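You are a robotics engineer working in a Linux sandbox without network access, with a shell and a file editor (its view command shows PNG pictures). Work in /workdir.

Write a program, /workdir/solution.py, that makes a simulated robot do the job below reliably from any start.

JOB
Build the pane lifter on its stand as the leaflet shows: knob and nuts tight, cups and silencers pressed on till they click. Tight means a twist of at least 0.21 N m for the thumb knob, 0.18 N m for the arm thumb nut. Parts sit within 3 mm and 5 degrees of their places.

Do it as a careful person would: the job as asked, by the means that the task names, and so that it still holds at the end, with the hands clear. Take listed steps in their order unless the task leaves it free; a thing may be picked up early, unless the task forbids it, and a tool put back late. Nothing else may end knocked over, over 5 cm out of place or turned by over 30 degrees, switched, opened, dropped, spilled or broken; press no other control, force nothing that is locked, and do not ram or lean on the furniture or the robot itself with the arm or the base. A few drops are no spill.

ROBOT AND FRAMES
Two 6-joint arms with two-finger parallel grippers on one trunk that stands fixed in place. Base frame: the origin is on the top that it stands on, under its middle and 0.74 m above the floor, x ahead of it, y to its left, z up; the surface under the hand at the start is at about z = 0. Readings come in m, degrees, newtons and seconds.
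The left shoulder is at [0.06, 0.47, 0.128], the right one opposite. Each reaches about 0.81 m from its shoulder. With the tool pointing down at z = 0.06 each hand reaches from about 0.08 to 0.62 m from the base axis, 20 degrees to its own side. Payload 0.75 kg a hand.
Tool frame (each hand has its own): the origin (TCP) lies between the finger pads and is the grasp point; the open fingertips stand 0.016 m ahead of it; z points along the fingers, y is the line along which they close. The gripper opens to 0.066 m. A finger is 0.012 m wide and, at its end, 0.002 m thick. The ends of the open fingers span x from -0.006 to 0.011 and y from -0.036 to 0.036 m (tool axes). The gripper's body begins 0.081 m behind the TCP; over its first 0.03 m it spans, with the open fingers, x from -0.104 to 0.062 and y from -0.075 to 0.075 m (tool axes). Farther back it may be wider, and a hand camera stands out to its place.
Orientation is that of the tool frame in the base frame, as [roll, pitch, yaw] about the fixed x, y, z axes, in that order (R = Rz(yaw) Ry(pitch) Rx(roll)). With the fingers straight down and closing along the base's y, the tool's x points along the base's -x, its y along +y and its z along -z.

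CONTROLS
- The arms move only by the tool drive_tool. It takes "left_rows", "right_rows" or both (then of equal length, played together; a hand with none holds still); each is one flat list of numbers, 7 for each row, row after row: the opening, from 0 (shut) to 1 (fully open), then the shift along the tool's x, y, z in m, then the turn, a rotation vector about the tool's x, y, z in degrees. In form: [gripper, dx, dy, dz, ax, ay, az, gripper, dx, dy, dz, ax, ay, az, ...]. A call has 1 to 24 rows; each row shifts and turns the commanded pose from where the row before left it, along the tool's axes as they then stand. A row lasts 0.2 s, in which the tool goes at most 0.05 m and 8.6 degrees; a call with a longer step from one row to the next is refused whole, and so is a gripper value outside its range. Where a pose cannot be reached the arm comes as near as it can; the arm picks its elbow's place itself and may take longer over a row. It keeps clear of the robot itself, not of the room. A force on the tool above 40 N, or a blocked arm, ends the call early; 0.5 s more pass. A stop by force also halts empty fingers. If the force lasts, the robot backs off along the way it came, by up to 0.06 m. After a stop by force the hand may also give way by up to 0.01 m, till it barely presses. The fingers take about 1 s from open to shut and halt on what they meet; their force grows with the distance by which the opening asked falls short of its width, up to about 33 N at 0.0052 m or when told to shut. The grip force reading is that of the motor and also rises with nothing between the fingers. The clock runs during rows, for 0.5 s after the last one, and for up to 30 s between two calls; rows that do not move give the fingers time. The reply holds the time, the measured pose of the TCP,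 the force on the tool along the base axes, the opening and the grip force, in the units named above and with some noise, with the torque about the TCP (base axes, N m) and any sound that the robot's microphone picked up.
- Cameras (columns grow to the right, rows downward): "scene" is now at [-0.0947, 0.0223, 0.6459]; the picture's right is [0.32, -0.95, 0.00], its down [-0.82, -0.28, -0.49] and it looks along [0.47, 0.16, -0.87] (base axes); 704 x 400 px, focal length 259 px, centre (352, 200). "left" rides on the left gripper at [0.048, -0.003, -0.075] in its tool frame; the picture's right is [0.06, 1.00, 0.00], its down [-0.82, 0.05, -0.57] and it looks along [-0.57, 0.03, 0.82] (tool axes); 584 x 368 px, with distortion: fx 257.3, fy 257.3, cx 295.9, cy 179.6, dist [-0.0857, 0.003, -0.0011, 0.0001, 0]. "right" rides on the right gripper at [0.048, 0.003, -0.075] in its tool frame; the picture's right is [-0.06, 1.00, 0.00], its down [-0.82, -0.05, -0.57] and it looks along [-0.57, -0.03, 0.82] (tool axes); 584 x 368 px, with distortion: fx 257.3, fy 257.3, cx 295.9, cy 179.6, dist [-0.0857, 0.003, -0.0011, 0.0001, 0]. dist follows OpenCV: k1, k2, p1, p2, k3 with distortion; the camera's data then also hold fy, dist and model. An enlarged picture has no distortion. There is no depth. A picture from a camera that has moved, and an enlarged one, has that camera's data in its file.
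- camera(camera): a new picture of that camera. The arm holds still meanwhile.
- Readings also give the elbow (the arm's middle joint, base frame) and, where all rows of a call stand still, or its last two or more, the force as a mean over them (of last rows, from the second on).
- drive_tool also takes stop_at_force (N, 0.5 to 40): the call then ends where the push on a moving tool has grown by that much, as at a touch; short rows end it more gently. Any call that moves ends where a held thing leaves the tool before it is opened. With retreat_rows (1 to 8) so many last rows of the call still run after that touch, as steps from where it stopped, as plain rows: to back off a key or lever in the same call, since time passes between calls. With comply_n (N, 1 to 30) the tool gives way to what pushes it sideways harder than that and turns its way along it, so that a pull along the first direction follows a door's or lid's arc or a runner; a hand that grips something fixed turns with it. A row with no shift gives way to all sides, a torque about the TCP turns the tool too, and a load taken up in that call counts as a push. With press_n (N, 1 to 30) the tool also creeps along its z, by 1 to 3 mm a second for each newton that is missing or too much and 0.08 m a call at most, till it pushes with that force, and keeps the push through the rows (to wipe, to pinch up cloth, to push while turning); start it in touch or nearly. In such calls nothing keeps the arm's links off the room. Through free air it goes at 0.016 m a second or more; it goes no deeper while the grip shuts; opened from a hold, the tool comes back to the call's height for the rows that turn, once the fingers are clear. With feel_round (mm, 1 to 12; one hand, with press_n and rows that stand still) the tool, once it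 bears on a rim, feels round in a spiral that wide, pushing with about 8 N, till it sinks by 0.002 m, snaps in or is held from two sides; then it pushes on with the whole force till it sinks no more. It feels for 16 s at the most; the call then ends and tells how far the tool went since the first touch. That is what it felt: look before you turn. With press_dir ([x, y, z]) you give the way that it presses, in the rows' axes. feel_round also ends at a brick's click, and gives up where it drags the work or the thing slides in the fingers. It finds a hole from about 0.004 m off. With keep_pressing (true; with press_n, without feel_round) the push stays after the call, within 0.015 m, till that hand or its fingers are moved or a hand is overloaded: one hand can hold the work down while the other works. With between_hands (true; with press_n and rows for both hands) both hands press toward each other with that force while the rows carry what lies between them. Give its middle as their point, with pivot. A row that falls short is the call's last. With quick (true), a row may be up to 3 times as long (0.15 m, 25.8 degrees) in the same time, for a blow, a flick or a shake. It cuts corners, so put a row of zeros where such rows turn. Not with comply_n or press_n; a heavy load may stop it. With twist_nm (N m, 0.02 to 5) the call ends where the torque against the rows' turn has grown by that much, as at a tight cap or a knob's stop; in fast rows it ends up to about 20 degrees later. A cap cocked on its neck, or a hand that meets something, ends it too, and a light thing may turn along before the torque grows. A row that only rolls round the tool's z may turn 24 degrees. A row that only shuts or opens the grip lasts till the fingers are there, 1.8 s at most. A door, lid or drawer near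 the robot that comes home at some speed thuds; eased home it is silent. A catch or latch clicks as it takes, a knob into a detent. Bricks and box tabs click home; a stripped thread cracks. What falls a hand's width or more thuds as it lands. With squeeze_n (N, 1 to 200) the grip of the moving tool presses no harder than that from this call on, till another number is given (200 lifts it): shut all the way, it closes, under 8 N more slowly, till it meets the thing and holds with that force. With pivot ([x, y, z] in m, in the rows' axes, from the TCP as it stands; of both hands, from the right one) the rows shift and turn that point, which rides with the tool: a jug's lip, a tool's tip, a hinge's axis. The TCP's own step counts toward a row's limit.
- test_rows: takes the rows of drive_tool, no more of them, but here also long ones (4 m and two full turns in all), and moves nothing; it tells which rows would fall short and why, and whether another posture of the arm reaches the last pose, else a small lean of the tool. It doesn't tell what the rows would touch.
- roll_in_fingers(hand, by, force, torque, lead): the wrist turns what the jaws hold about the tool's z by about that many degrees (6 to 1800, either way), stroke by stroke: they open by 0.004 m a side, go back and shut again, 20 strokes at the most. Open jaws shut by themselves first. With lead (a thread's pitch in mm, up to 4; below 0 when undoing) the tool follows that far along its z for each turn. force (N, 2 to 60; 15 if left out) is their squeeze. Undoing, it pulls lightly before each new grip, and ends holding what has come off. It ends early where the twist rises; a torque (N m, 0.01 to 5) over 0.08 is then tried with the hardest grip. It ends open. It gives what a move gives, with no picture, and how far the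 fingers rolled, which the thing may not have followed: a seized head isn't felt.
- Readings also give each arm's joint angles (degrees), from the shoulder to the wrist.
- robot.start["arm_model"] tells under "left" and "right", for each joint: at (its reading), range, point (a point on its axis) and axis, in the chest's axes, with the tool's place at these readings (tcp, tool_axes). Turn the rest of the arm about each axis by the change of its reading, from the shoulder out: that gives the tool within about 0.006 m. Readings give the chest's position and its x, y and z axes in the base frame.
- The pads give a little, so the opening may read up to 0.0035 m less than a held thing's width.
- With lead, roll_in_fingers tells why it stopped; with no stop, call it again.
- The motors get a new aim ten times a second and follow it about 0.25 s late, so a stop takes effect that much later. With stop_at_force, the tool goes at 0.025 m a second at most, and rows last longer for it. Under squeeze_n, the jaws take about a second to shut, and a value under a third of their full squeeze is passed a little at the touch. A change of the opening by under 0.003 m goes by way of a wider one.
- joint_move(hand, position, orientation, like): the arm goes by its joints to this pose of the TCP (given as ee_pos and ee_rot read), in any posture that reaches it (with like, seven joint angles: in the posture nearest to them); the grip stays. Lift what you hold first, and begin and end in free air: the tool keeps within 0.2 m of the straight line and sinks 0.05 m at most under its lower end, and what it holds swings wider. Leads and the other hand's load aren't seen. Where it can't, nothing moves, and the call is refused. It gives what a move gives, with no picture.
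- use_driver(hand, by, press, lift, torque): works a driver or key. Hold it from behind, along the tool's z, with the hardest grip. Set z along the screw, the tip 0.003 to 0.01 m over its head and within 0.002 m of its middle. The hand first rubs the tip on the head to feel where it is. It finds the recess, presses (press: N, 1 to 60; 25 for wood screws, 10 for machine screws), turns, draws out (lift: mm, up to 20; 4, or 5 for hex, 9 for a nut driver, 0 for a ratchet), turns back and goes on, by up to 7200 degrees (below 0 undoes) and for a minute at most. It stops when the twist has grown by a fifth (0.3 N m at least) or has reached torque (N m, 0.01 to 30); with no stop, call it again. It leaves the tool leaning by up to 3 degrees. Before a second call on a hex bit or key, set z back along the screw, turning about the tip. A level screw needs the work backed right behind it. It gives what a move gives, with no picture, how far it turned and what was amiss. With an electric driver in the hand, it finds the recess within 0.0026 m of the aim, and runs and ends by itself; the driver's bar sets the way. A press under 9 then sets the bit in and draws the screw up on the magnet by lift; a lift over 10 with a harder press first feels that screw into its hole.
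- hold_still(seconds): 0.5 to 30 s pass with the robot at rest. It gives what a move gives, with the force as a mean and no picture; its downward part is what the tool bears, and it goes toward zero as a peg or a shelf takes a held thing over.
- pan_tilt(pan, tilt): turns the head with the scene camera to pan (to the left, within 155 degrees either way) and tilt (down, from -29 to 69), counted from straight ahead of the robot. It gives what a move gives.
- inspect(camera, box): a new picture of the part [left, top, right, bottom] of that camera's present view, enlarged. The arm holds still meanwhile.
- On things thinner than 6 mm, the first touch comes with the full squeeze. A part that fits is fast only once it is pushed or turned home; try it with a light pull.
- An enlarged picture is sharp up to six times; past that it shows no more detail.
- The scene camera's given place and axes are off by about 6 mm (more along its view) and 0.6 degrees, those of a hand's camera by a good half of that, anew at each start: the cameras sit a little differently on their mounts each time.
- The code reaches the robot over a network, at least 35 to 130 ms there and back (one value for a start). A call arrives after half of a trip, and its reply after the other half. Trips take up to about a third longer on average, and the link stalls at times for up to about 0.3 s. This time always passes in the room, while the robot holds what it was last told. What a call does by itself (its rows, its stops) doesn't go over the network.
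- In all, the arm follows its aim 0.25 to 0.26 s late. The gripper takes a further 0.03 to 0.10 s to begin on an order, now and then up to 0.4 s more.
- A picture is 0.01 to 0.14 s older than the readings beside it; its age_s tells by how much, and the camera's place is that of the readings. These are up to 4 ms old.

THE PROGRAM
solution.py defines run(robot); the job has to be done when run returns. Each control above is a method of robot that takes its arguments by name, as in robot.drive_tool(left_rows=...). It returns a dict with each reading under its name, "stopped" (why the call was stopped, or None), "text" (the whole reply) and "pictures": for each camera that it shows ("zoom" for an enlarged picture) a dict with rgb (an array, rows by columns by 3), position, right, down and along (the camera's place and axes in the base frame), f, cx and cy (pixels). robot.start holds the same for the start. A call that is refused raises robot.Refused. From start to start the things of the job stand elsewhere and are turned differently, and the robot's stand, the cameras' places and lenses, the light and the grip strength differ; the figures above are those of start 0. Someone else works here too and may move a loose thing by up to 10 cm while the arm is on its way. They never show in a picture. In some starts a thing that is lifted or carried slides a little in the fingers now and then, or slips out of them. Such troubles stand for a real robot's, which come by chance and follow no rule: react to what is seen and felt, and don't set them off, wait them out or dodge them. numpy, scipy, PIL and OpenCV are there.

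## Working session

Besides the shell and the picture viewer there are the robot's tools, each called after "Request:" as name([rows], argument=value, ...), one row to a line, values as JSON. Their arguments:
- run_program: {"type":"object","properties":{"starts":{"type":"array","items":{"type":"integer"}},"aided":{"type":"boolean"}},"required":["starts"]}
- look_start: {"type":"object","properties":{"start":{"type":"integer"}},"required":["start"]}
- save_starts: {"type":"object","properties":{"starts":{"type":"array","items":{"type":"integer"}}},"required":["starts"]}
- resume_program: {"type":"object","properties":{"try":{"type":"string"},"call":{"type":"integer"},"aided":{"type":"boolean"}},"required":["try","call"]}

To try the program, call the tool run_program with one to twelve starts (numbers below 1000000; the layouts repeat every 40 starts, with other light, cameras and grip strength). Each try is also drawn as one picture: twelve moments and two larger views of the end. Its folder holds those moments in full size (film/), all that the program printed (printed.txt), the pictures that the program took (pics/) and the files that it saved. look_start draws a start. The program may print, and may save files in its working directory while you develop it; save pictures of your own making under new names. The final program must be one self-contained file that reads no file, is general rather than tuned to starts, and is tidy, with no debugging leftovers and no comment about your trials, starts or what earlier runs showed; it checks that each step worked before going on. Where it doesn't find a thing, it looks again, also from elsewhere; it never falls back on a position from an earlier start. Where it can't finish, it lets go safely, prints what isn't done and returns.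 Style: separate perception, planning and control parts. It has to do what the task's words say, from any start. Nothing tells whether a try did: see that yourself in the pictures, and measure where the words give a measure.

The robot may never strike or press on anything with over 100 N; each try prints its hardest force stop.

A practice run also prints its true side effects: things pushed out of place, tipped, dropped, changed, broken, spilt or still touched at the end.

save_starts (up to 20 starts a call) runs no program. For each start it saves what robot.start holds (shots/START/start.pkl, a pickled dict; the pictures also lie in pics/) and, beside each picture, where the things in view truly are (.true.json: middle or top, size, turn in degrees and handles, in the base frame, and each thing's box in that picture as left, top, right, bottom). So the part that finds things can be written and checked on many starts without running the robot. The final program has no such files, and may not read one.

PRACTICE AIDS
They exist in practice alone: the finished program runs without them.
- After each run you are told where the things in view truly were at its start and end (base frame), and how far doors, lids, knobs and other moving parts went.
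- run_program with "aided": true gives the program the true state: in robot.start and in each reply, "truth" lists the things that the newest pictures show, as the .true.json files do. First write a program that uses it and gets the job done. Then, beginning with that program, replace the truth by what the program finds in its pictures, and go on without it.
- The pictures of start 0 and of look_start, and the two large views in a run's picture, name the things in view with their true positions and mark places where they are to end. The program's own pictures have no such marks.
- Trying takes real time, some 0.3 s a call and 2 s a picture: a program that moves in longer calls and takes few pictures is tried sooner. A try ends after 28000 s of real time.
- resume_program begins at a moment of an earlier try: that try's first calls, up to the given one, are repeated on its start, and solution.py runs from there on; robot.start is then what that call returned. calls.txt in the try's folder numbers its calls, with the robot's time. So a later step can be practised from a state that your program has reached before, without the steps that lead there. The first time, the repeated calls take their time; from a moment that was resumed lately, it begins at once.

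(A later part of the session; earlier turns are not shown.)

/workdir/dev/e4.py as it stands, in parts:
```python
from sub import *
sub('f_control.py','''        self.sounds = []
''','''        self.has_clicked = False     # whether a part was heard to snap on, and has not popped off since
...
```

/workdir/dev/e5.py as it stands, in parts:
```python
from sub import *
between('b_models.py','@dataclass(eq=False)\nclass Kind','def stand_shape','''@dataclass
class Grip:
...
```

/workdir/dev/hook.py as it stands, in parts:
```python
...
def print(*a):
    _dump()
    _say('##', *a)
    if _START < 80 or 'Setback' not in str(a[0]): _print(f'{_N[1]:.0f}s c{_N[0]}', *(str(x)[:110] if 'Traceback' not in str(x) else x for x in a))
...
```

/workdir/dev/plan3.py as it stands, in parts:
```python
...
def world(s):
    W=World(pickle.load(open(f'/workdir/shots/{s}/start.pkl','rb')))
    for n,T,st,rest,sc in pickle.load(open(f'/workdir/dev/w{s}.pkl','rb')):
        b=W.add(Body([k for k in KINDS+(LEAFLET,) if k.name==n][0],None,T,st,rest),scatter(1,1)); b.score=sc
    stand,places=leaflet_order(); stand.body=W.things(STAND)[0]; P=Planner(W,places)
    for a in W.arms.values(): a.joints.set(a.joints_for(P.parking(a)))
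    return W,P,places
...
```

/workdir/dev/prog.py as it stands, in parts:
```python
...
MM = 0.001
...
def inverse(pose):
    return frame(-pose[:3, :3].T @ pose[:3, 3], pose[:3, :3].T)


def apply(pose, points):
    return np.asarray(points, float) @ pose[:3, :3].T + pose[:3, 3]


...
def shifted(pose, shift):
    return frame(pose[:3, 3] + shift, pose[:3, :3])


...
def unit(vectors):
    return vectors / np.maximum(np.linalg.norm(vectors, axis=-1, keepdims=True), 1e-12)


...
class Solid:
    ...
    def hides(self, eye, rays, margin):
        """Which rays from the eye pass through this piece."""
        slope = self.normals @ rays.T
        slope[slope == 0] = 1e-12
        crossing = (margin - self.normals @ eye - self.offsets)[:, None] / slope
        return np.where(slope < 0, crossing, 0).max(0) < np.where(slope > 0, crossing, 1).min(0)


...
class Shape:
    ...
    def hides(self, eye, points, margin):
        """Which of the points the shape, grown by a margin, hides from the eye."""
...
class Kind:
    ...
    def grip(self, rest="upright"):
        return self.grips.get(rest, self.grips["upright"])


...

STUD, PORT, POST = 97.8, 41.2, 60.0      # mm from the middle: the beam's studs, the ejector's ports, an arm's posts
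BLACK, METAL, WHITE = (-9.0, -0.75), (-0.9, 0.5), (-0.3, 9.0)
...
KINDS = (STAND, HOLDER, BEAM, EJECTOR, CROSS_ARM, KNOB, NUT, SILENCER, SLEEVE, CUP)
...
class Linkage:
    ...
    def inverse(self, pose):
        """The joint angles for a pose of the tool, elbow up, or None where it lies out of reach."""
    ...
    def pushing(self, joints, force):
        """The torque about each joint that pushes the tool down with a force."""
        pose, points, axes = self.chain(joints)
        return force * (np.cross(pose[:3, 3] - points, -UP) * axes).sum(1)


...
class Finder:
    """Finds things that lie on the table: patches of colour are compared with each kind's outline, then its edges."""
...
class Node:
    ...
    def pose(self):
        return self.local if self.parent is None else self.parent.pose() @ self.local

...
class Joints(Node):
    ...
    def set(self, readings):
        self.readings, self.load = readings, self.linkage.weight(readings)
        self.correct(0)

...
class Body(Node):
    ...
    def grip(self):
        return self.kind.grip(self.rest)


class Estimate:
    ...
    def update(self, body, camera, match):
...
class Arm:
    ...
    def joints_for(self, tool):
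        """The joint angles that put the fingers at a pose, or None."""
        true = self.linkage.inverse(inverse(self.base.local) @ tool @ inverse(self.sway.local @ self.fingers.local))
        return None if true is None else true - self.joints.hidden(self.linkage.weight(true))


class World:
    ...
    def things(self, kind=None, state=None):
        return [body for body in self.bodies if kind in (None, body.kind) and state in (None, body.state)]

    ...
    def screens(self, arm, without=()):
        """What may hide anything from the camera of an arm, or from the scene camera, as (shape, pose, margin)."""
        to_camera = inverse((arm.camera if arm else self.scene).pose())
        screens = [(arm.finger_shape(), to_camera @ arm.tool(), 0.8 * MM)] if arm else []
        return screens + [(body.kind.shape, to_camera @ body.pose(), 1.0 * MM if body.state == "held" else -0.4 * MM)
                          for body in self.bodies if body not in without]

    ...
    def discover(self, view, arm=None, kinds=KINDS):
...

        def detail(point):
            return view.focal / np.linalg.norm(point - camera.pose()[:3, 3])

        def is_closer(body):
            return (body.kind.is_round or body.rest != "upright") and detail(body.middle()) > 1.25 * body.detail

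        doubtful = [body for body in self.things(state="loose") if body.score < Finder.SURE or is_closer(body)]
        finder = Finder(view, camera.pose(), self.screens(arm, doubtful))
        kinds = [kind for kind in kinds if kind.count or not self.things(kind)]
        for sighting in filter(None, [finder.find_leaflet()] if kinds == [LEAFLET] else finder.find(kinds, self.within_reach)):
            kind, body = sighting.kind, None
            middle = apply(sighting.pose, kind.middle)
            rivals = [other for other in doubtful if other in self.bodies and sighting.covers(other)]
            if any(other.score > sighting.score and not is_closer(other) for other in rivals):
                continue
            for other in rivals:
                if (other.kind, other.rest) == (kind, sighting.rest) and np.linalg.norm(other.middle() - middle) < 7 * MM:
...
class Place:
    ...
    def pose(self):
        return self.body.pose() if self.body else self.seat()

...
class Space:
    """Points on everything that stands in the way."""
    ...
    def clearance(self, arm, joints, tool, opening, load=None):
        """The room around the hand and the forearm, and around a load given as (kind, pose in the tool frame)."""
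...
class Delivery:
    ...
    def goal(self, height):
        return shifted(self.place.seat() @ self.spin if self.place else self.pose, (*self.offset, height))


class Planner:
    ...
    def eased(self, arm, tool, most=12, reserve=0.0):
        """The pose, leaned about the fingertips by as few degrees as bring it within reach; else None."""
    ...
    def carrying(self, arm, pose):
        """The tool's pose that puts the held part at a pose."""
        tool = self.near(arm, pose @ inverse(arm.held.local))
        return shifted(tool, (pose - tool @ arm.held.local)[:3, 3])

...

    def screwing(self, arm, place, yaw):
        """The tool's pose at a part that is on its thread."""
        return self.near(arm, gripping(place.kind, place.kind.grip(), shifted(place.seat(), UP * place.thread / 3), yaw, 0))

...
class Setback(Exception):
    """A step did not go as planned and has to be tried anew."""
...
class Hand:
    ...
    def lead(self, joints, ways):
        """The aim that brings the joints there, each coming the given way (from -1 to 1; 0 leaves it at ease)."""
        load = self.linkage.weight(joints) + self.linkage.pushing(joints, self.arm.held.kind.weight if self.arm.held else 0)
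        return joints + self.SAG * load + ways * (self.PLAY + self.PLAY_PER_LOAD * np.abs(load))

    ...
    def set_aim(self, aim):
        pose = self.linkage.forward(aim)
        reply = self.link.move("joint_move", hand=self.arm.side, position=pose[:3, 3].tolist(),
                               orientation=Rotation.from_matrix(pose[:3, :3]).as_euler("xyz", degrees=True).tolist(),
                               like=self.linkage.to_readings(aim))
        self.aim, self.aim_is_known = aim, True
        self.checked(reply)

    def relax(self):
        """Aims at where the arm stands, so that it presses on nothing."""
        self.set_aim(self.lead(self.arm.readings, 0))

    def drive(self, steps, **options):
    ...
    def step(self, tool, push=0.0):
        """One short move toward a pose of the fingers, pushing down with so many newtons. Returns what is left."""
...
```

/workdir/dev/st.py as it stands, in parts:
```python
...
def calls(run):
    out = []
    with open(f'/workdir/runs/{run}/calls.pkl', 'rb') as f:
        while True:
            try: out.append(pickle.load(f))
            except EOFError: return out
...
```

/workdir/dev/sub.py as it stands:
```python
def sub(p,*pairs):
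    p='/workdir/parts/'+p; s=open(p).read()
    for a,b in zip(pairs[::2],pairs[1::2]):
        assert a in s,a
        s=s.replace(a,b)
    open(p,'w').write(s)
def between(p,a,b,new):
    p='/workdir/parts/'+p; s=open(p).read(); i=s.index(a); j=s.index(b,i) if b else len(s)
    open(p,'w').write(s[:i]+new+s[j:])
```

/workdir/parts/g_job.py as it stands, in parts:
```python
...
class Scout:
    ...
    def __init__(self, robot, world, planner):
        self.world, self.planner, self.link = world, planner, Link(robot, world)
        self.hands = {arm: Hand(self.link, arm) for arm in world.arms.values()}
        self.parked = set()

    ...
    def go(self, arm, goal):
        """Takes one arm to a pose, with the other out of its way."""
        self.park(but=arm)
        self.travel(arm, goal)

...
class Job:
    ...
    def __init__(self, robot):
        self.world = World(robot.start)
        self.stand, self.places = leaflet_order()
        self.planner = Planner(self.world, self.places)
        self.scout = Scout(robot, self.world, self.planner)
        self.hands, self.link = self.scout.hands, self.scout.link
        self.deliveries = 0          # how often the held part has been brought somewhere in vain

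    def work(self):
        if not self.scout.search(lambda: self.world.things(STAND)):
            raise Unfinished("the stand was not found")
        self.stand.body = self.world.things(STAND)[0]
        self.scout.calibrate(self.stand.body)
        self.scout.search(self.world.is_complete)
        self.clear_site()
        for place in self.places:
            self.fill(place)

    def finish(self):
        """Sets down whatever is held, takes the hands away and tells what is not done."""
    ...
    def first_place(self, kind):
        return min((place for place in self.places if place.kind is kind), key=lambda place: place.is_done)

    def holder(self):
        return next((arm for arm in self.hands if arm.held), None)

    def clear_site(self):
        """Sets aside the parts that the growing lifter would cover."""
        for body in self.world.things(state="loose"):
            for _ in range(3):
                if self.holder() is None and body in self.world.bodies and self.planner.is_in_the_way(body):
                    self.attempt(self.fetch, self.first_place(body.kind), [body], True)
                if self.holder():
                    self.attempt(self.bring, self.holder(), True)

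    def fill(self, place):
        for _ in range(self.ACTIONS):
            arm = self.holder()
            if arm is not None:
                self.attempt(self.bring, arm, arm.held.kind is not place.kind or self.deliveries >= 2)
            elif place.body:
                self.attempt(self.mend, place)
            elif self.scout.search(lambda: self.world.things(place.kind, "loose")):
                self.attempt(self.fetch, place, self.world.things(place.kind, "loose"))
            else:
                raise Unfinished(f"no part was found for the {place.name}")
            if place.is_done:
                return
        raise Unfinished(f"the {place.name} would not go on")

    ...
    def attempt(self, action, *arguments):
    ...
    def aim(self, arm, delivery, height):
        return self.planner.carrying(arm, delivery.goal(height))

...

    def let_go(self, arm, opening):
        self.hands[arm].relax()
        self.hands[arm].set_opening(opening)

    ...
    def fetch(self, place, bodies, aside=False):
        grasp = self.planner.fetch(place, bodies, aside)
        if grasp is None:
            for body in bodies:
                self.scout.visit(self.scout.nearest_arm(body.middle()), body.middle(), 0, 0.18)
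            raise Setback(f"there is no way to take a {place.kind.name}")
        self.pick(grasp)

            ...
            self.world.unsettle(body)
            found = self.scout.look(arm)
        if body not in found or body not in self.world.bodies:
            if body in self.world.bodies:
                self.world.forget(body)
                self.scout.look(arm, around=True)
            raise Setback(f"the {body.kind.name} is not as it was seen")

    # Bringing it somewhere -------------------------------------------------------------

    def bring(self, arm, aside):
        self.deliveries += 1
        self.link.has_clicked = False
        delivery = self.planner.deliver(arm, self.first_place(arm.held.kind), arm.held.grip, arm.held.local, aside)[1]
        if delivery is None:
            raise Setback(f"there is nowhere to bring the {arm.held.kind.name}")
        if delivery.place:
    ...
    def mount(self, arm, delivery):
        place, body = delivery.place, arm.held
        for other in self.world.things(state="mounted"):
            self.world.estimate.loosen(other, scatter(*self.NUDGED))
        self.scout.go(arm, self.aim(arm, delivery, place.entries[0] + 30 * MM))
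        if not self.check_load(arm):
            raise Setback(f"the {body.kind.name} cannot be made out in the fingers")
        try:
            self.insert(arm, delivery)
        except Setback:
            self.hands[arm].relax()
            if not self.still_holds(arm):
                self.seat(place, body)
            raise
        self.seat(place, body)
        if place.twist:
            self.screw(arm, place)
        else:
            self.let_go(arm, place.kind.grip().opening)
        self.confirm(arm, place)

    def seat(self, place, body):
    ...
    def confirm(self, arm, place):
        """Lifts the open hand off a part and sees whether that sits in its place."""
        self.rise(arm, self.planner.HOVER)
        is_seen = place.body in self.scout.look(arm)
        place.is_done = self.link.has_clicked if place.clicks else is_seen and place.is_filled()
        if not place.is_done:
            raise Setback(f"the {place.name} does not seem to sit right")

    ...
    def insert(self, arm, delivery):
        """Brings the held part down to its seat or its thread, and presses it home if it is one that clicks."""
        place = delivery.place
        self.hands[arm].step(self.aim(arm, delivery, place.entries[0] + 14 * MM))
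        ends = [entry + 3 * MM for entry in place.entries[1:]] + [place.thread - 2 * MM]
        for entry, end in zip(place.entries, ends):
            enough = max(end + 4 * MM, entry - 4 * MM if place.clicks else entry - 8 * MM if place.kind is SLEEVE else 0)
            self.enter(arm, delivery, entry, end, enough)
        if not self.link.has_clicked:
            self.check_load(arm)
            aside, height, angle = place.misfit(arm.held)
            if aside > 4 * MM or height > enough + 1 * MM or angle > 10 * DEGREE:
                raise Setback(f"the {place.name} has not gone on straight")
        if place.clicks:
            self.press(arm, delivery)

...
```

```bash
cd /workdir; sed -n '215,$p' parts/c_vision.py
```

```text
    score: float
    match: Match = None

    def covers(self, body):
        """Whether it takes the room of a known body."""
        return any(kind.shape.gaps(apply(inverse(pose), points)).min() < -1 * MM for kind, pose, points in (
            (self.kind, self.pose, apply(body.pose(), body.kind.core)),
            (body.kind, body.pose(), apply(self.pose, self.kind.core))))


class Finder:
    """Finds things that lie on the table: patches of colour are compared with each kind's outline, then its edges."""

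    SURE, LIKELY = 1.33, 1.05

    def __init__(self, view, camera, screens):
        self.view, self.camera, self.screens = view, camera, screens
        self.to_camera = inverse(camera)
        self.taken = np.zeros(view.size[::-1], np.uint8)
        for shape, pose, _ in screens:
            view.paint(self.taken, shape.solids, pose)

    def masks(self):
        """The masks of each colour. Dark things are also taken alone, and parted where they only touch."""
        free = cv2.dilate(self.taken, np.ones((3, 3), np.uint8)) == 0
        neutral, dark = self.view.colours["neutral"], self.view.shade < -0.6
        pixel = self.camera[2, 3] / self.view.focal / max(-self.camera[2, 2], 0.5)
        masks = [(colour, mask, 0) for colour, mask in self.view.colours.items()]
        masks += [("neutral", neutral & ~dark, 0), ("neutral", neutral & dark, 0), ("neutral", neutral & dark, 20 * MM),
                  ("yellow", self.view.colours["yellow"], 12 * MM)]
        for colour, mask, neck in masks:
            disc = cv2.getStructuringElement(cv2.MORPH_ELLIPSE, (int(np.clip(neck / pixel / 2, 1, 20)) * 2 + 1,) * 2)
            yield colour, cv2.morphologyEx((mask & free).astype(np.uint8), cv2.MORPH_OPEN, disc)

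    def patches(self):
        """Connected patches of one colour with table around them, as (colour, corner, mask)."""
        for colour, mask in self.masks():
            _, labels, boxes, _ = cv2.connectedComponentsWithStats(mask)
            for label, (left, top, width, height, area) in enumerate(boxes[1:], 1):
                low, high = np.array([left, top]), np.array([left + width, top + height])
                if area < 40 or low.min() < 1 or np.any(high >= self.view.size):
                    continue
                border = max(width, height) // 2 + 4
                low, high = np.maximum(low - border, 0), high + border
                window = np.s_[low[1]:high[1], low[0]:high[0]]
                patch = (labels[window] == label).astype(np.uint8)
                cv2.drawContours(patch, cv2.findContours(patch, cv2.RETR_EXTERNAL, cv2.CHAIN_APPROX_SIMPLE)[0], -1, 1, -1)
                around = cv2.dilate(patch, np.ones((9, 9), np.uint8)) > patch
                if self.view.table[window][around].mean() > 0.3 and self.taken[window][patch > 0].mean() < 0.5:
                    yield colour, low, patch

    def overlap(self, kind, pose, corner, patch):
        """How well the kind's outline covers the patch. Its bare metal may mirror the table, so that does not count."""
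        pose = self.to_camera @ pose
        painted = self.view.paint(np.zeros_like(patch), kind.shape.solids[:kind.painted], pose, corner)
        bare = self.view.paint(np.zeros_like(patch), kind.shape.solids[kind.painted:], pose, corner) & patch
        return ((painted | bare) & patch).sum() / (painted | patch).sum()

    def best_outline(self, kind, rest, corner, patch):
        """The place and turn in which the kind, resting that way, covers the patch best."""
        pixels = np.argwhere(patch)[:, ::-1] + corner
        middle = apply(kind.rests[rest], kind.middle)
        spots = self.view.on_level(self.camera, pixels[::len(pixels) // 200 + 1], middle[2])
        size = math.sqrt(len(pixels)) / self.view.focal * np.linalg.norm(spots.mean(0) - self.camera[:3, 3])
        if not 0.4 < size / kind.radius < 2.6:
            return None
        way = np.linalg.eigh(np.cov(spots[:, :2].T))[1][:, 1]
        upright = abs(kind.rests[rest][2, 2]) > 0.99
        turns = np.arange(1 if upright and kind.is_round else 6 if upright else 12) * math.pi / 6
        turns = turns + math.atan2(way[1], way[0])
        if kind is STAND:
            turns = wrap(turns, math.pi)      # its label faces the robot
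        poses = [flat(*spots.mean(0)[:2], 0, yaw) @ kind.rests[rest] for yaw in turns]
        return max((Sighting(kind, rest, pose, self.overlap(kind, pose, corner, patch)) for pose in poses),
                   key=lambda sighting: sighting.score)

    def confirm(self, sighting, corner, patch):
        """Fits the sighting's edges and scores it by outline, edges and brightness."""
        kind = sighting.kind
        pixel = np.linalg.norm(sighting.pose[:3, 3] - self.camera[:3, 3]) / self.view.focal / MM
        slack = pixel + 0.06 * kind.radius / MM
        covariance = table_scatter(kind.rests[sighting.rest], (slack, slack, 0.3), (0.5, 0.5, 6))
        sighting.match = Matcher(self.view, kind.shape, self.screens).fit(self.to_camera @ sighting.pose, covariance)
        if sighting.match is None:
            sighting.score = 0
            return sighting
        sighting.pose = self.camera @ sighting.match.pose
        sighting.score = (sighting.match.quality + 0.6 * self.overlap(kind, sighting.pose, corner, patch)
                          + 0.12 * (sighting.rest == "upright"))
        return sighting

    def name(self, kinds, corner, patch):
        """The best sighting for a patch. Other rests are tried only where nothing upright fits it well."""
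        shade = np.median(self.view.shade[tuple((np.argwhere(patch) + corner[::-1]).T)])
        kinds = [kind for kind in kinds if kind.shade[0] - 0.15 < shade < kind.shade[1] + 0.15]
        best = Sighting(None, None, None, 0.0)
        for upright in (True, False):
            guesses = [self.best_outline(kind, rest, corner, patch)
                       for kind in kinds for rest in kind.rests if (rest == "upright") == upright]
            guesses = sorted((guess for guess in guesses if guess and guess.score > 0.45), key=lambda guess: -guess.score)
            best = max([best] + [self.confirm(guess, corner, patch) for guess in guesses[:6]], key=lambda one: one.score)
            if best.score > self.SURE:
                break
        return best

    def find(self, kinds, wanted):
        """Sightings of the given kinds whose places pass the test `wanted`."""
        found, unsure = [], []

        def claim(sighting):
            outline = self.view.paint(np.zeros_like(self.taken), sighting.kind.shape.solids, sighting.match.pose)
            if self.taken[outline > 0].mean() < 0.4:
                self.taken |= outline
                found.append(sighting)

        for colour, corner, patch in self.patches():
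            if wanted(self.view.on_level(self.camera, np.argwhere(patch).mean(0)[::-1] + corner, 10 * MM)[0]):
                sighting = self.name([kind for kind in kinds if kind.colour == colour], corner, patch)
                if sighting.score > self.SURE:
                    claim(sighting)
                elif sighting.score > self.LIKELY:
                    unsure.append(sighting)
        for sighting in sorted(unsure, key=lambda one: -one.score):
            claim(sighting)
        return found

    def find_leaflet(self):
        """Tries places for the leaflet's foot, which has paper above it and table before and beside it."""
        along = np.linspace(-0.195, 0.195, 12)
        on_paper = [(0.006, y, 0.012) for y in along] + [(0.015, y, 0.03) for y in (-0.2, 0.2)] * 2
        on_table = [(-0.012, y, 0) for y in along] + [(x, y, 0) for x in (0.005, 0.015, 0.025) for y in (-0.23, 0.23)]
        paper = self.view.colours["neutral"] & (self.view.shade > -0.2)
        places = np.mgrid[0.2:0.8:0.01, -0.45:0.45:0.01, 0:1].reshape(3, -1).T
        best = Sighting(LEAFLET, "upright", np.eye(4), 0.0)
        for yaw in np.arange(-24, 25, 3) * DEGREE:
            votes = []
            for marks, mask in ((on_paper, paper), (on_table, self.view.table)):
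                pixels = self.view.project(apply(self.to_camera, places[:, None] + apply(flat(0, 0, 0, yaw), marks)))
                pixels = np.clip(np.round(pixels).astype(int), 0, self.view.size - 1)
                votes.append(mask[pixels[..., 1], pixels[..., 0]].mean(1))
            scores = votes[0] * votes[1]
            if scores.max() > best.score:
                best.pose, best.score = flat(*places[scores.argmax()], yaw), scores.max()
        if best.score > 0.6:
            covariance = scatter(np.array([8, 8, 0.5]), np.array([0.5, 3, 2]))
            best.match = Matcher(self.view, LEAFLET.shape, self.screens).fit(self.to_camera @ best.pose, covariance)
        if best.match is None:
            return None
        best.pose = self.camera @ best.match.pose
        return best


def table_scatter(rest, shift, spin):
    """The covariance, in its own axes, of a thing that rests that way and may shift and turn in the table's axes."""
    back = adjoint(inverse(rest))
    return back @ scatter(np.array(shift), np.array(spin)) @ back.T
```

```bash
cd /workdir; dev/lg 037_start47 486 530 150 | grep -v "add\|forget" | head -16; echo; dev/lg 037_start0 650 685 150 | head -14; echo;  dev/lg 037_start14 560 600 150 | head -16
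```

```text
c486  look l sil*0.94 arm^1.00 bea^0.96 sta0.95 eje^0.92 kno^0.79 nut^0.91 held [ 4.7  0.1 12.4] -13.7 rx0.4 w14.5
c488  reach 0.8/-0.2 0.3/0.2
c494  lower 11.7 -> -2.0: 0.5/-0.5 0.5/0.7 0.5/0.9 0.6/0.5 0.4/1.0 0.6/2.3 aside 0.7 h 0.3 ang 0.2 v [ 0.6 -0.3] F [1.6, -1.3, 6.6]
c494  entered silencer aside 0.7 h 0.3 ang 0.2 v [ 0.6 -0.3] st 0.816
c495  look l sil*0.91 arm^1.00 bea^0.97 sta0.93 eje^0.84 nut^0.94 kno^0.87 held [ 4.7  0.1 12.4] -13.6 rx0.3 w14.5
c499  rub 1.5 d [-0.  -0.1  0. ] F [-4.2, 4.6, 15.7]
c502  rub 1.5 d [-0.  0.  0.] F [5.8, -7.0, 19.1]
c503 ## Setback: the left silencer does not click
c505 HEARD pop
c506  look l sil*0.94 arm^1.00 bea^0.80 sta0.93 eje^0.96 kno^0.90 nut^0.97 held [ 4.8  0.1 12.4] -13.0 rx0.3 w14.4
c506 MOUNT left silencer left [361.5  73.7  75.1]
c508  look l sil*0.87 arm^1.00 bea^0.92 sta0.93 eje^0.93 kno^0.90 nut^0.93 held [ 4.7  0.1 12.4] -12.6 rx0.3 w14.4
c510  reach 0.6/0.5
c511  look l sil*0.96 arm^0.96 bea^0.96 sta0.92 eje^0.90 nut^0.96 kno^0.84 held [ 4.7  0.1 12.6] -12.6 rx0.3 w14.4
c514  reach 1.1/0.1 0.8/1.0 0.1/-0.0
c520 HEARD snap

c652  reach 0.6/-0.6 1.4/1.6 0.1/-1.1
c658 HEARD snap
c658  lower 11.7 -> -2.0: 0.1/0.4 0.9/0.8 0.7/1.1 0.8/2.3 0.9/2.8 1.5/1.6 aside 1.7 h 1.4 ang 0.5 v [1.5 0. ] F [3.2, 5.6, 4.9]
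c658  entered silencer aside 1.7 h 1.4 ang 0.5 v [1.5 0. ] st 0.908
c658  pressed aside 1.7 h 1.4 ang 0.5
c659 HEARD pop
c662  look r F0.95 bea^0.89 arm^0.83 sta0.97 eje^0.97 arm^0.86 sil^1.00 
c662 ## Setback: the right silencer does not seem to sit right
c665  look r F0.96 bea^0.87 arm^0.72 sta0.99 eje^1.00 arm^0.90 sil^1.00 
c665 MEND right silencer aside 0.1 h 2.7 ang 0.1
c670  look l F0.96 arm^0.92 bea^0.81 eje^0.98 sta0.98 sil^0.90 kno^0.92 
c670 PICK silencer upright left [358.8  89.9  95.2] lean 0  cpu 79
c673  look l F0.97 bea^0.98 sta0.94 eje^0.97 arm^0.84 sil0.91 arm^0.84 
c677  look l F0.97 bea^0.66 sta0.93 eje^0.96 arm^0.90 arm^0.82 sil0.97 

c562  reach 0.5/0.4 0.6/-0.7 0.4/-0.0
c567  lower 11.7 -> -2.0: 0.9/0.9 1.3/2.5 1.8/2.4 1.9/4.4 2.2/4.2 aside 2.6 h 10.1 ang 1.0 v [ 2.  -1.1] F [4.0, 8.5, 10.8]
c568 HEARD snap
c568  rub 1.8 d [-4.9  2.6  6. ] F [0.0, -1.1, 0.2]
c568  lower 2.3 -> -2.0:  aside 1.8 h 2.3 ang 0.4 v [0.6 1.7] F [0.0, -1.1, 0.2]
c568  entered silencer aside 1.8 h 2.3 ang 0.4 v [0.6 1.7] st 0.909
c568  pressed aside 1.8 h 2.3 ang 0.4
c569 HEARD pop
c572  look r F0.94 bea^0.71 arm^0.81 sta0.98 eje^0.98 arm^0.93 sil^1.00 
c572 ## Setback: the right silencer does not seem to sit right
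c575  look r F0.96 bea^0.86 arm^0.70 sta1.00 eje^1.00 arm^0.87 sil^1.00 
c575 MEND right silencer aside 0.2 h 2.6 ang 0.1
c580  look l F0.97 arm^0.73 bea^0.83 eje^0.73 sta0.98 sil^0.90 kno^0.82 
c580 PICK silencer upright left [358.8  85.6  95.4] lean 0  cpu 78
c582  look l F0.99 arm^0.81 bea^0.97 sta0.88 eje^0.99 sil0.79 cup0.80 
c586  look l F0.97 arm^0.85 bea^0.93 sta0.73 eje^0.93 sil0.80 kno^0.72 
```

```bash
cd /workdir/dev; cat > t.py <<'EOF'
from st import *
import re, collections
for c in calls('037_start47'):
    if 489 <= c[0] <= 506: print(c[0], c[1], c[3].get('heard'), c[3].get('left_ee_pos'), c[3].get('left_ft_force'), re.findall('.{20}(?:snap|pop|click).{20}', c[3]['text']))
H = collections.Counter()
for f in glob.glob('/workdir/runs/03[678]*/log.txt'):
    for l in open(f):
        if 'HEARD' in l: H[l.split('HEARD')[1].strip()] += 1
print(H)
EOF
OMP_NUM_THREADS=1 python3 t.py; grep -h "DONE.*silencer" ../runs/03[678]_start*/log.txt | awk '{print $9}' | sort -n | tr '\n' ' '; echo;  grep -h "DONE.*cup" ../runs/03[678]_start*/log.txt | awk '{print $10}' | sort -n | tr '\n' ' '
```

```text
489 joint_move None [0.3609, 0.0819, 0.1105] [-1.2, 0.4, 3.2] []
490 joint_move None [0.3609, 0.0824, 0.1097] [1.9, -1.9, 3.7] []
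491 joint_move None [0.3614, 0.0816, 0.1079] [0.3, -2.1, 5.1] []
492 joint_move None [0.3615, 0.0815, 0.1055] [2.0, -2.8, 3.2] []
493 joint_move None [0.3614, 0.0817, 0.102] [0.8, -2.1, 5.0] []
494 joint_move None [0.3615, 0.0815, 0.1016] [1.6, -1.3, 6.6] []
495 camera None None None []
496 joint_move None [0.3615, 0.0812, 0.1007] [-6.0, 7.2, 2.9] []
497 joint_move None [0.3615, 0.0813, 0.1007] [4.6, -4.6, 12.9] []
498 joint_move None [0.3615, 0.0813, 0.1007] [3.6, -4.4, 20.2] []
499 drive_tool None [0.3616, 0.0813, 0.1007] [-4.2, 4.6, 15.7] []
500 joint_move None [0.3616, 0.0813, 0.1006] [5.8, -7.4, 2.8] []
501 joint_move None [0.3615, 0.0814, 0.1006] [-0.1, 0.5, 14.9] []
502 drive_tool None [0.3615, 0.0815, 0.1006] [5.8, -7.0, 19.1] []
503 joint_move None [0.3615, 0.0813, 0.1005] [-0.7, -0.5, -2.8] []
504 joint_move None [0.3615, 0.0813, 0.1005] [0.0, 0.3, -2.8] []
505 drive_tool pop [0.3624, 0.0822, 0.1465] [0.2, -0.8, -6.1] []
506 camera None None None []
Counter({'snap': 118, 'pop': 28, 'thud': 1})
-0.2 -0.1 -0.1 -0.0 -0.0 0.1 0.2 0.2 0.3 0.3 0.3 0.4 0.4 0.4 0.4 0.5 0.6 0.6 0.7 0.7 0.7 0.8 0.8 0.8 1.0 1.0 1.1 1.4 1.6 1.6 1.7 1.8 
-0.8 -0.7 -0.5 -0.3 -0.3 -0.3 -0.1 -0.1 -0.1 -0.1 -0.1 -0.0 0.0 0.2 0.2 0.2 0.2 0.3 0.3 0.3 0.3 0.4 0.4 0.4 0.4 0.4 0.5 0.5 0.5 0.5 0.5 0.5 0.5 0.6 0.6 0.7 0.7 0.7 0.7 0.8 0.8 0.8 0.8 0.8 0.8 0.9 0.9 0.9 0.9 0.9 0.9 0.9 1.0 1.1 1.1 1.2 1.2 1.3 1.5 2.2 
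```

```bash
cd /workdir/runs; for f in 03[678]_start*/log.txt; do grep -v " TRUE " $f | awk -v f=${f%/*} '/MOUNT|PICK/{m=$3" "$4" "$5" "$6} /HEARD pop/{print f, $2, m, "| prev:", substr(p,1,50)} {p=$3" "$4" "$5" "$6}'; done | cut -c1-110
```

```text
036_start2 c615 MOUNT left silencer left | prev: pressed aside 1.5 h
036_start2 c805 MOUNT right silencer left | prev: pressed aside 1.6 h
036_start2 c999 MOUNT far left cup | prev: pressed aside 0.6 h
036_start2 c1034 MOUNT near left cup | prev: pressed aside 2.1 h
036_start2 c1073 MOUNT far right cup | prev: pressed aside 1.7 h
036_start2 c1108 MOUNT near right cup | prev: pressed aside 1.9 h
036_start4 c604 MOUNT left silencer right | prev: pressed aside 1.7 h
036_start4 c635 MOUNT right silencer right | prev: pressed aside 2.3 h
036_start4 c828 MOUNT far left cup | prev: pressed aside 2.5 h
036_start4 c895 MOUNT far right cup | prev: pressed aside 0.7 h
036_start4 c926 MOUNT near right cup | prev: pressed aside 2.3 h
036_start5 c705 MOUNT left silencer left | prev: pressed aside 1.5 h
036_start5 c738 MOUNT right silencer right | prev: pressed aside 2.6 h
036_start5 c945 MOUNT far left cup | prev: pressed aside 0.9 h
036_start5 c1010 MOUNT near left cup | prev: pressed aside 1.4 h
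036_start5 c1049 MOUNT far right cup | prev: pressed aside 1.3 h
036_start5 c1085 MOUNT near right cup | prev: pressed aside 0.9 h
036_start6 c616 MOUNT left silencer left | prev: pressed aside 1.9 h
036_start6 c650 MOUNT right silencer left | prev: pressed aside 1.9 h
036_start6 c849 MOUNT far left cup | prev: pressed aside 0.2 h
036_start6 c922 MOUNT near left cup | prev: pressed aside 1.1 h
036_start6 c956 MOUNT far right cup | prev: pressed aside 1.2 h
036_start6 c996 MOUNT near right cup | prev: pressed aside 1.8 h
036_start7 c683 MOUNT left silencer left | prev: pressed aside 1.8 h
036_start7 c721 MOUNT right silencer right | prev: HEARD snap  
037_start0 c659 MOUNT right silencer right | prev: pressed aside 1.7 h
037_start14 c569 MOUNT right silencer right | prev: pressed aside 1.8 h
037_start47 c505 MOUNT left silencer left | prev: ## Setback: the left
```

```bash
cd /workdir; cp -r parts parts_038; cat dev/sub.py; cat > /tmp/e.py <<'EOF'
import sys; sys.path.insert(0, '/workdir/dev')
from sub import *
sub('b_models', 'STUD, PORT, POST = 97.8, 41.2, 60.0 ', 'STUD, PORT, POST = 97.5, 41.1, 60.0 ')
sub('c_vision', '''    def __init__(self, view, camera, screens):
        self.view, self.camera, self.screens = view, camera, screens
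''', '''    def __init__(self, view, camera, screens, complete):
        self.view, self.camera, self.screens = view, camera, screens
        self.complete = complete          # the kinds of which no part is missing: a further one is less likely
''', '''+ 0.12 * (sighting.rest == "upright"))''', '''+ 0.12 * (sighting.rest == "upright") - 0.15 * (kind in self.complete))''')
sub('d_world', '''        finder = Finder(view, camera.pose(), self.screens(arm, doubtful))
''', '''        complete = [kind for kind in KINDS if 0 < kind.count <= len(set(self.things(kind)) - set(doubtful))]
        finder = Finder(view, camera.pose(), self.screens(arm, doubtful), complete)
''')
sub('e_plan', '''    def screwing(self, arm, place, yaw):''', '''    def peeking(self, arm, delivery, height):
        """The tool's pose above a place, drawn back till the camera sees past a round part to what it goes on."""
        tool, body, space = self.carrying(arm, delivery.goal(height)), arm.held, Space(self.world)
        back = -15 * MM * unit(tool[:3, 0] * (1, 1, 0))
        for _ in range(4 * body.kind.is_round):
            to_part = inverse(tool @ body.local)
            eye, peg = (to_part @ tool @ arm.mount)[:3, 3], (to_part @ delivery.goal(delivery.place.entries[0]))[:3, 3]
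            further = self.eased(arm, shifted(tool, back))
            if not body.kind.shape.hides(eye, peg[None], 6 * MM)[0] or further is None:
                break
            if space.clearance(arm, arm.joints_for(further), further, body.grip.opening) < 12 * MM:
                break
            tool = further
        return tool

    def screwing(self, arm, place, yaw):''',
'''    # Bringing it somewhere ---''', '''    def neighbours(self, bodies):
        """The other loose parts that lie close to these, the closest first."""
        skins = cKDTree(np.vstack([apply(body.pose(), body.kind.skin) for body in bodies]))
        gaps = {other: skins.query(apply(other.pose(), other.kind.skin))[0].min()
                for other in self.world.things(state="loose") if other not in bodies}
        return sorted((other for other in gaps if gaps[other] < 70 * MM), key=gaps.get)

    # Bringing it somewhere ---''')
sub('f_control', '''    def relax(self):
        """Aims at where the arm stands, so that it presses on nothing."""
        self.set_aim(self.lead(self.arm.readings, 0))
''', '''    def relax(self, push=0.0):
        """Aims at where the arm stands, so that it presses on nothing, or else down with so many newtons."""
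        self.set_aim(self.lead(self.arm.readings, 0) - self.SAG * self.linkage.pushing(self.arm.readings, push))
''')
sub('g_job', '''        self.deliveries = 0          # how often the held part has been brought somewhere in vain
''', '''        self.deliveries = 0          # how often the held part has been brought somewhere in vain
        self.cleared = set()         # the parts that have been checked for lying in the lifter's way
''', '''        self.clear_site()
        for place in self.places:
            self.fill(place)
''', '''        for place in self.places:
            self.clear_site()
            self.fill(place)
''', '''            self.let_go(arm, place.kind.grip().opening)
        self.confirm(arm, place)
''', '''            self.let_go(arm, place.kind.grip().opening, push=4 * place.clicks)
        self.confirm(arm, place)
''', '''    def let_go(self, arm, opening):
        self.hands[arm].relax()
''', '''    def let_go(self, arm, opening, push=0.0):
        self.hands[arm].relax(push)
''', '''        self.scout.go(arm, self.aim(arm, delivery, place.entries[0] + 30 * MM))
''', '''        self.scout.go(arm, self.planner.peeking(arm, delivery, place.entries[0] + 30 * MM))
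''', '''        self.hands[arm].step(self.aim(arm, delivery, place.entries[0] + 14 * MM))
''', '''        for height in (28 * MM, 14 * MM):
            self.hands[arm].step(self.aim(arm, delivery, place.entries[0] + height))
''', '''            raise Setback(f"there is no way to take a {place.kind.name}")
''', '''            if not aside:
                any(self.set_aside(other) for other in self.planner.neighbours(bodies))
            raise Setback(f"there is no way to take a {place.kind.name}")
''')
between('g_job', '    def clear_site(self):', '    def fill(self, place):', '''    def clear_site(self):
        """Sets aside the parts that the growing lifter would cover, also those that have fallen there meanwhile."""
        for _ in range(12):
            fresh = [body for body in self.world.things(state="loose") if body not in self.cleared]
            body = next(filter(self.planner.is_in_the_way, fresh), None)
            self.cleared.update(fresh[:fresh.index(body) + 1] if body else fresh)
            if body is None:
                return
            self.set_aside(body)

    def set_aside(self, body):
        """Moves a loose part to a free spot. False if it could not be taken."""
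        for _ in range(3):
            if self.holder() is None and body in self.world.bodies:
                self.attempt(self.fetch, self.first_place(body.kind), [body], True)
        was_taken = self.holder() is not None
        for _ in range(3):
            if self.holder():
                self.attempt(self.bring, self.holder(), True)
        return was_taken

''')
EOF
python3 /tmp/e.py; sed -n '/def fetch/,/self.pick/p' parts/g_job.py
```

```text
def sub(p,*pairs):
    p='/workdir/parts/'+p; s=open(p).read()
    for a,b in zip(pairs[::2],pairs[1::2]):
        assert a in s,a
        s=s.replace(a,b)
    open(p,'w').write(s)
def between(p,a,b,new):
    p='/workdir/parts/'+p; s=open(p).read(); i=s.index(a); j=s.index(b,i) if b else len(s)
    open(p,'w').write(s[:i]+new+s[j:])
    def fetch(self, place, bodies, aside=False):
        grasp = self.planner.fetch(place, bodies, aside)
        if grasp is None:
            for body in bodies:
                self.scout.visit(self.scout.nearest_arm(body.middle()), body.middle(), 0, 0.18)
            raise Setback(f"there is no way to take a {place.kind.name}")
        self.pick(grasp)Traceback (most recent call last):
  File "/tmp/e.py", line 3, in <module>
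    sub('b_models', 'STUD, PORT, POST = 97.8, 41.2, 60.0 ', 'STUD, PORT, POST = 97.5, 41.1, 60.0 ')
    ~~~^^^^^^^^^^^^^^^^^^^^^^^^^^^^^^^^^^^^^^^^^^^^^^^^^^^^^^^^^^^^^^^^^^^^^^^^^^^^^^^^^^^^^^^^^^^^
  File "/workdir/dev/sub.py", line 2, in sub
    p='/workdir/parts/'+p; s=open(p).read()
                             ~~~~^^^
FileNotFoundError: [Errno 2] No such file or directory: '/workdir/parts/b_models'
```

```bash
cd /workdir; cat dev/sub.py; cat /tmp/e.py; ls parts parts_038; diff -r parts parts_038 && echo same
```

```text
def sub(p,*pairs):
    p='/workdir/parts/'+p; s=open(p).read()
    for a,b in zip(pairs[::2],pairs[1::2]):
        assert a in s,a
        s=s.replace(a,b)
    open(p,'w').write(s)
def between(p,a,b,new):
    p='/workdir/parts/'+p; s=open(p).read(); i=s.index(a); j=s.index(b,i) if b else len(s)
    open(p,'w').write(s[:i]+new+s[j:])
import sys; sys.path.insert(0, '/workdir/dev')
from sub import *
sub('b_models', 'STUD, PORT, POST = 97.8, 41.2, 60.0 ', 'STUD, PORT, POST = 97.5, 41.1, 60.0 ')
sub('c_vision', '''    def __init__(self, view, camera, screens):
        self.view, self.camera, self.screens = view, camera, screens
''', '''    def __init__(self, view, camera, screens, complete):
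        self.view, self.camera, self.screens = view, camera, screens
        self.complete = complete          # the kinds of which no part is missing: a further one is less likely
''', '''+ 0.12 * (sighting.rest == "upright"))''', '''+ 0.12 * (sighting.rest == "upright") - 0.15 * (kind in self.complete))''')
sub('d_world', '''        finder = Finder(view, camera.pose(), self.screens(arm, doubtful))
''', '''        complete = [kind for kind in KINDS if 0 < kind.count <= len(set(self.things(kind)) - set(doubtful))]
        finder = Finder(view, camera.pose(), self.screens(arm, doubtful), complete)
''')
sub('e_plan', '''    def screwing(self, arm, place, yaw):''', '''    def peeking(self, arm, delivery, height):
        """The tool's pose above a place, drawn back till the camera sees past a round part to what it goes on."""
        tool, body, space = self.carrying(arm, delivery.goal(height)), arm.held, Space(self.world)
        back = -15 * MM * unit(tool[:3, 0] * (1, 1, 0))
        for _ in range(4 * body.kind.is_round):
            to_part = inverse(tool @ body.local)
            eye, peg = (to_part @ tool @ arm.mount)[:3, 3], (to_part @ delivery.goal(delivery.place.entries[0]))[:3, 3]
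            further = self.eased(arm, shifted(tool, back))
            if not body.kind.shape.hides(eye, peg[None], 6 * MM)[0] or further is None:
                break
            if space.clearance(arm, arm.joints_for(further), further, body.grip.opening) < 12 * MM:
                break
            tool = further
        return tool

    def screwing(self, arm, place, yaw):''',
'''    # Bringing it somewhere ---''', '''    def neighbours(self, bodies):
        """The other loose parts that lie close to these, the closest first."""
        skins = cKDTree(np.vstack([apply(body.pose(), body.kind.skin) for body in bodies]))
        gaps = {other: skins.query(apply(other.pose(), other.kind.skin))[0].min()
                for other in self.world.things(state="loose") if other not in bodies}
        return sorted((other for other in gaps if gaps[other] < 70 * MM), key=gaps.get)

    # Bringing it somewhere ---''')
sub('f_control', '''    def relax(self):
        """Aims at where the arm stands, so that it presses on nothing."""
        self.set_aim(self.lead(self.arm.readings, 0))
''', '''    def relax(self, push=0.0):
        """Aims at where the arm stands, so that it presses on nothing, or else down with so many newtons."""
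        self.set_aim(self.lead(self.arm.readings, 0) - self.SAG * self.linkage.pushing(self.arm.readings, push))
''')
sub('g_job', '''        self.deliveries = 0          # how often the held part has been brought somewhere in vain
''', '''        self.deliveries = 0          # how often the held part has been brought somewhere in vain
        self.cleared = set()         # the parts that have been checked for lying in the lifter's way
''', '''        self.clear_site()
        for place in self.places:
            self.fill(place)
''', '''        for place in self.places:
            self.clear_site()
            self.fill(place)
''', '''            self.let_go(arm, place.kind.grip().opening)
        self.confirm(arm, place)
''', '''            self.let_go(arm, place.kind.grip().opening, push=4 * place.clicks)
        self.confirm(arm, place)
''', '''    def let_go(self, arm, opening):
        self.hands[arm].relax()
''', '''    def let_go(self, arm, opening, push=0.0):
        self.hands[arm].relax(push)
''', '''        self.scout.go(arm, self.aim(arm, delivery, place.entries[0] + 30 * MM))
''', '''        self.scout.go(arm, self.planner.peeking(arm, delivery, place.entries[0] + 30 * MM))
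''', '''        self.hands[arm].step(self.aim(arm, delivery, place.entries[0] + 14 * MM))
''', '''        for height in (28 * MM, 14 * MM):
            self.hands[arm].step(self.aim(arm, delivery, place.entries[0] + height))
''', '''            raise Setback(f"there is no way to take a {place.kind.name}")
''', '''            if not aside:
                any(self.set_aside(other) for other in self.planner.neighbours(bodies))
            raise Setback(f"there is no way to take a {place.kind.name}")
''')
between('g_job', '    def clear_site(self):', '    def fill(self, place):', '''    def clear_site(self):
        """Sets aside the parts that the growing lifter would cover, also those that have fallen there meanwhile."""
        for _ in range(12):
            fresh = [body for body in self.world.things(state="loose") if body not in self.cleared]
            body = next(filter(self.planner.is_in_the_way, fresh), None)
            self.cleared.update(fresh[:fresh.index(body) + 1] if body else fresh)
            if body is None:
                return
            self.set_aside(body)

    def set_aside(self, body):
        """Moves a loose part to a free spot. False if it could not be taken."""
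        for _ in range(3):
            if self.holder() is None and body in self.world.bodies:
                self.attempt(self.fetch, self.first_place(body.kind), [body], True)
        was_taken = self.holder() is not None
        for _ in range(3):
            if self.holder():
                self.attempt(self.bring, self.holder(), True)
        return was_taken

''')
parts:
a_geom.py
b_models.py
c_vision.py
d_world.py
e_plan.py
f_control.py
g_job.py

parts_038:
a_geom.py
b_models.py
c_vision.py
d_world.py
e_plan.py
f_control.py
g_job.py
same
```

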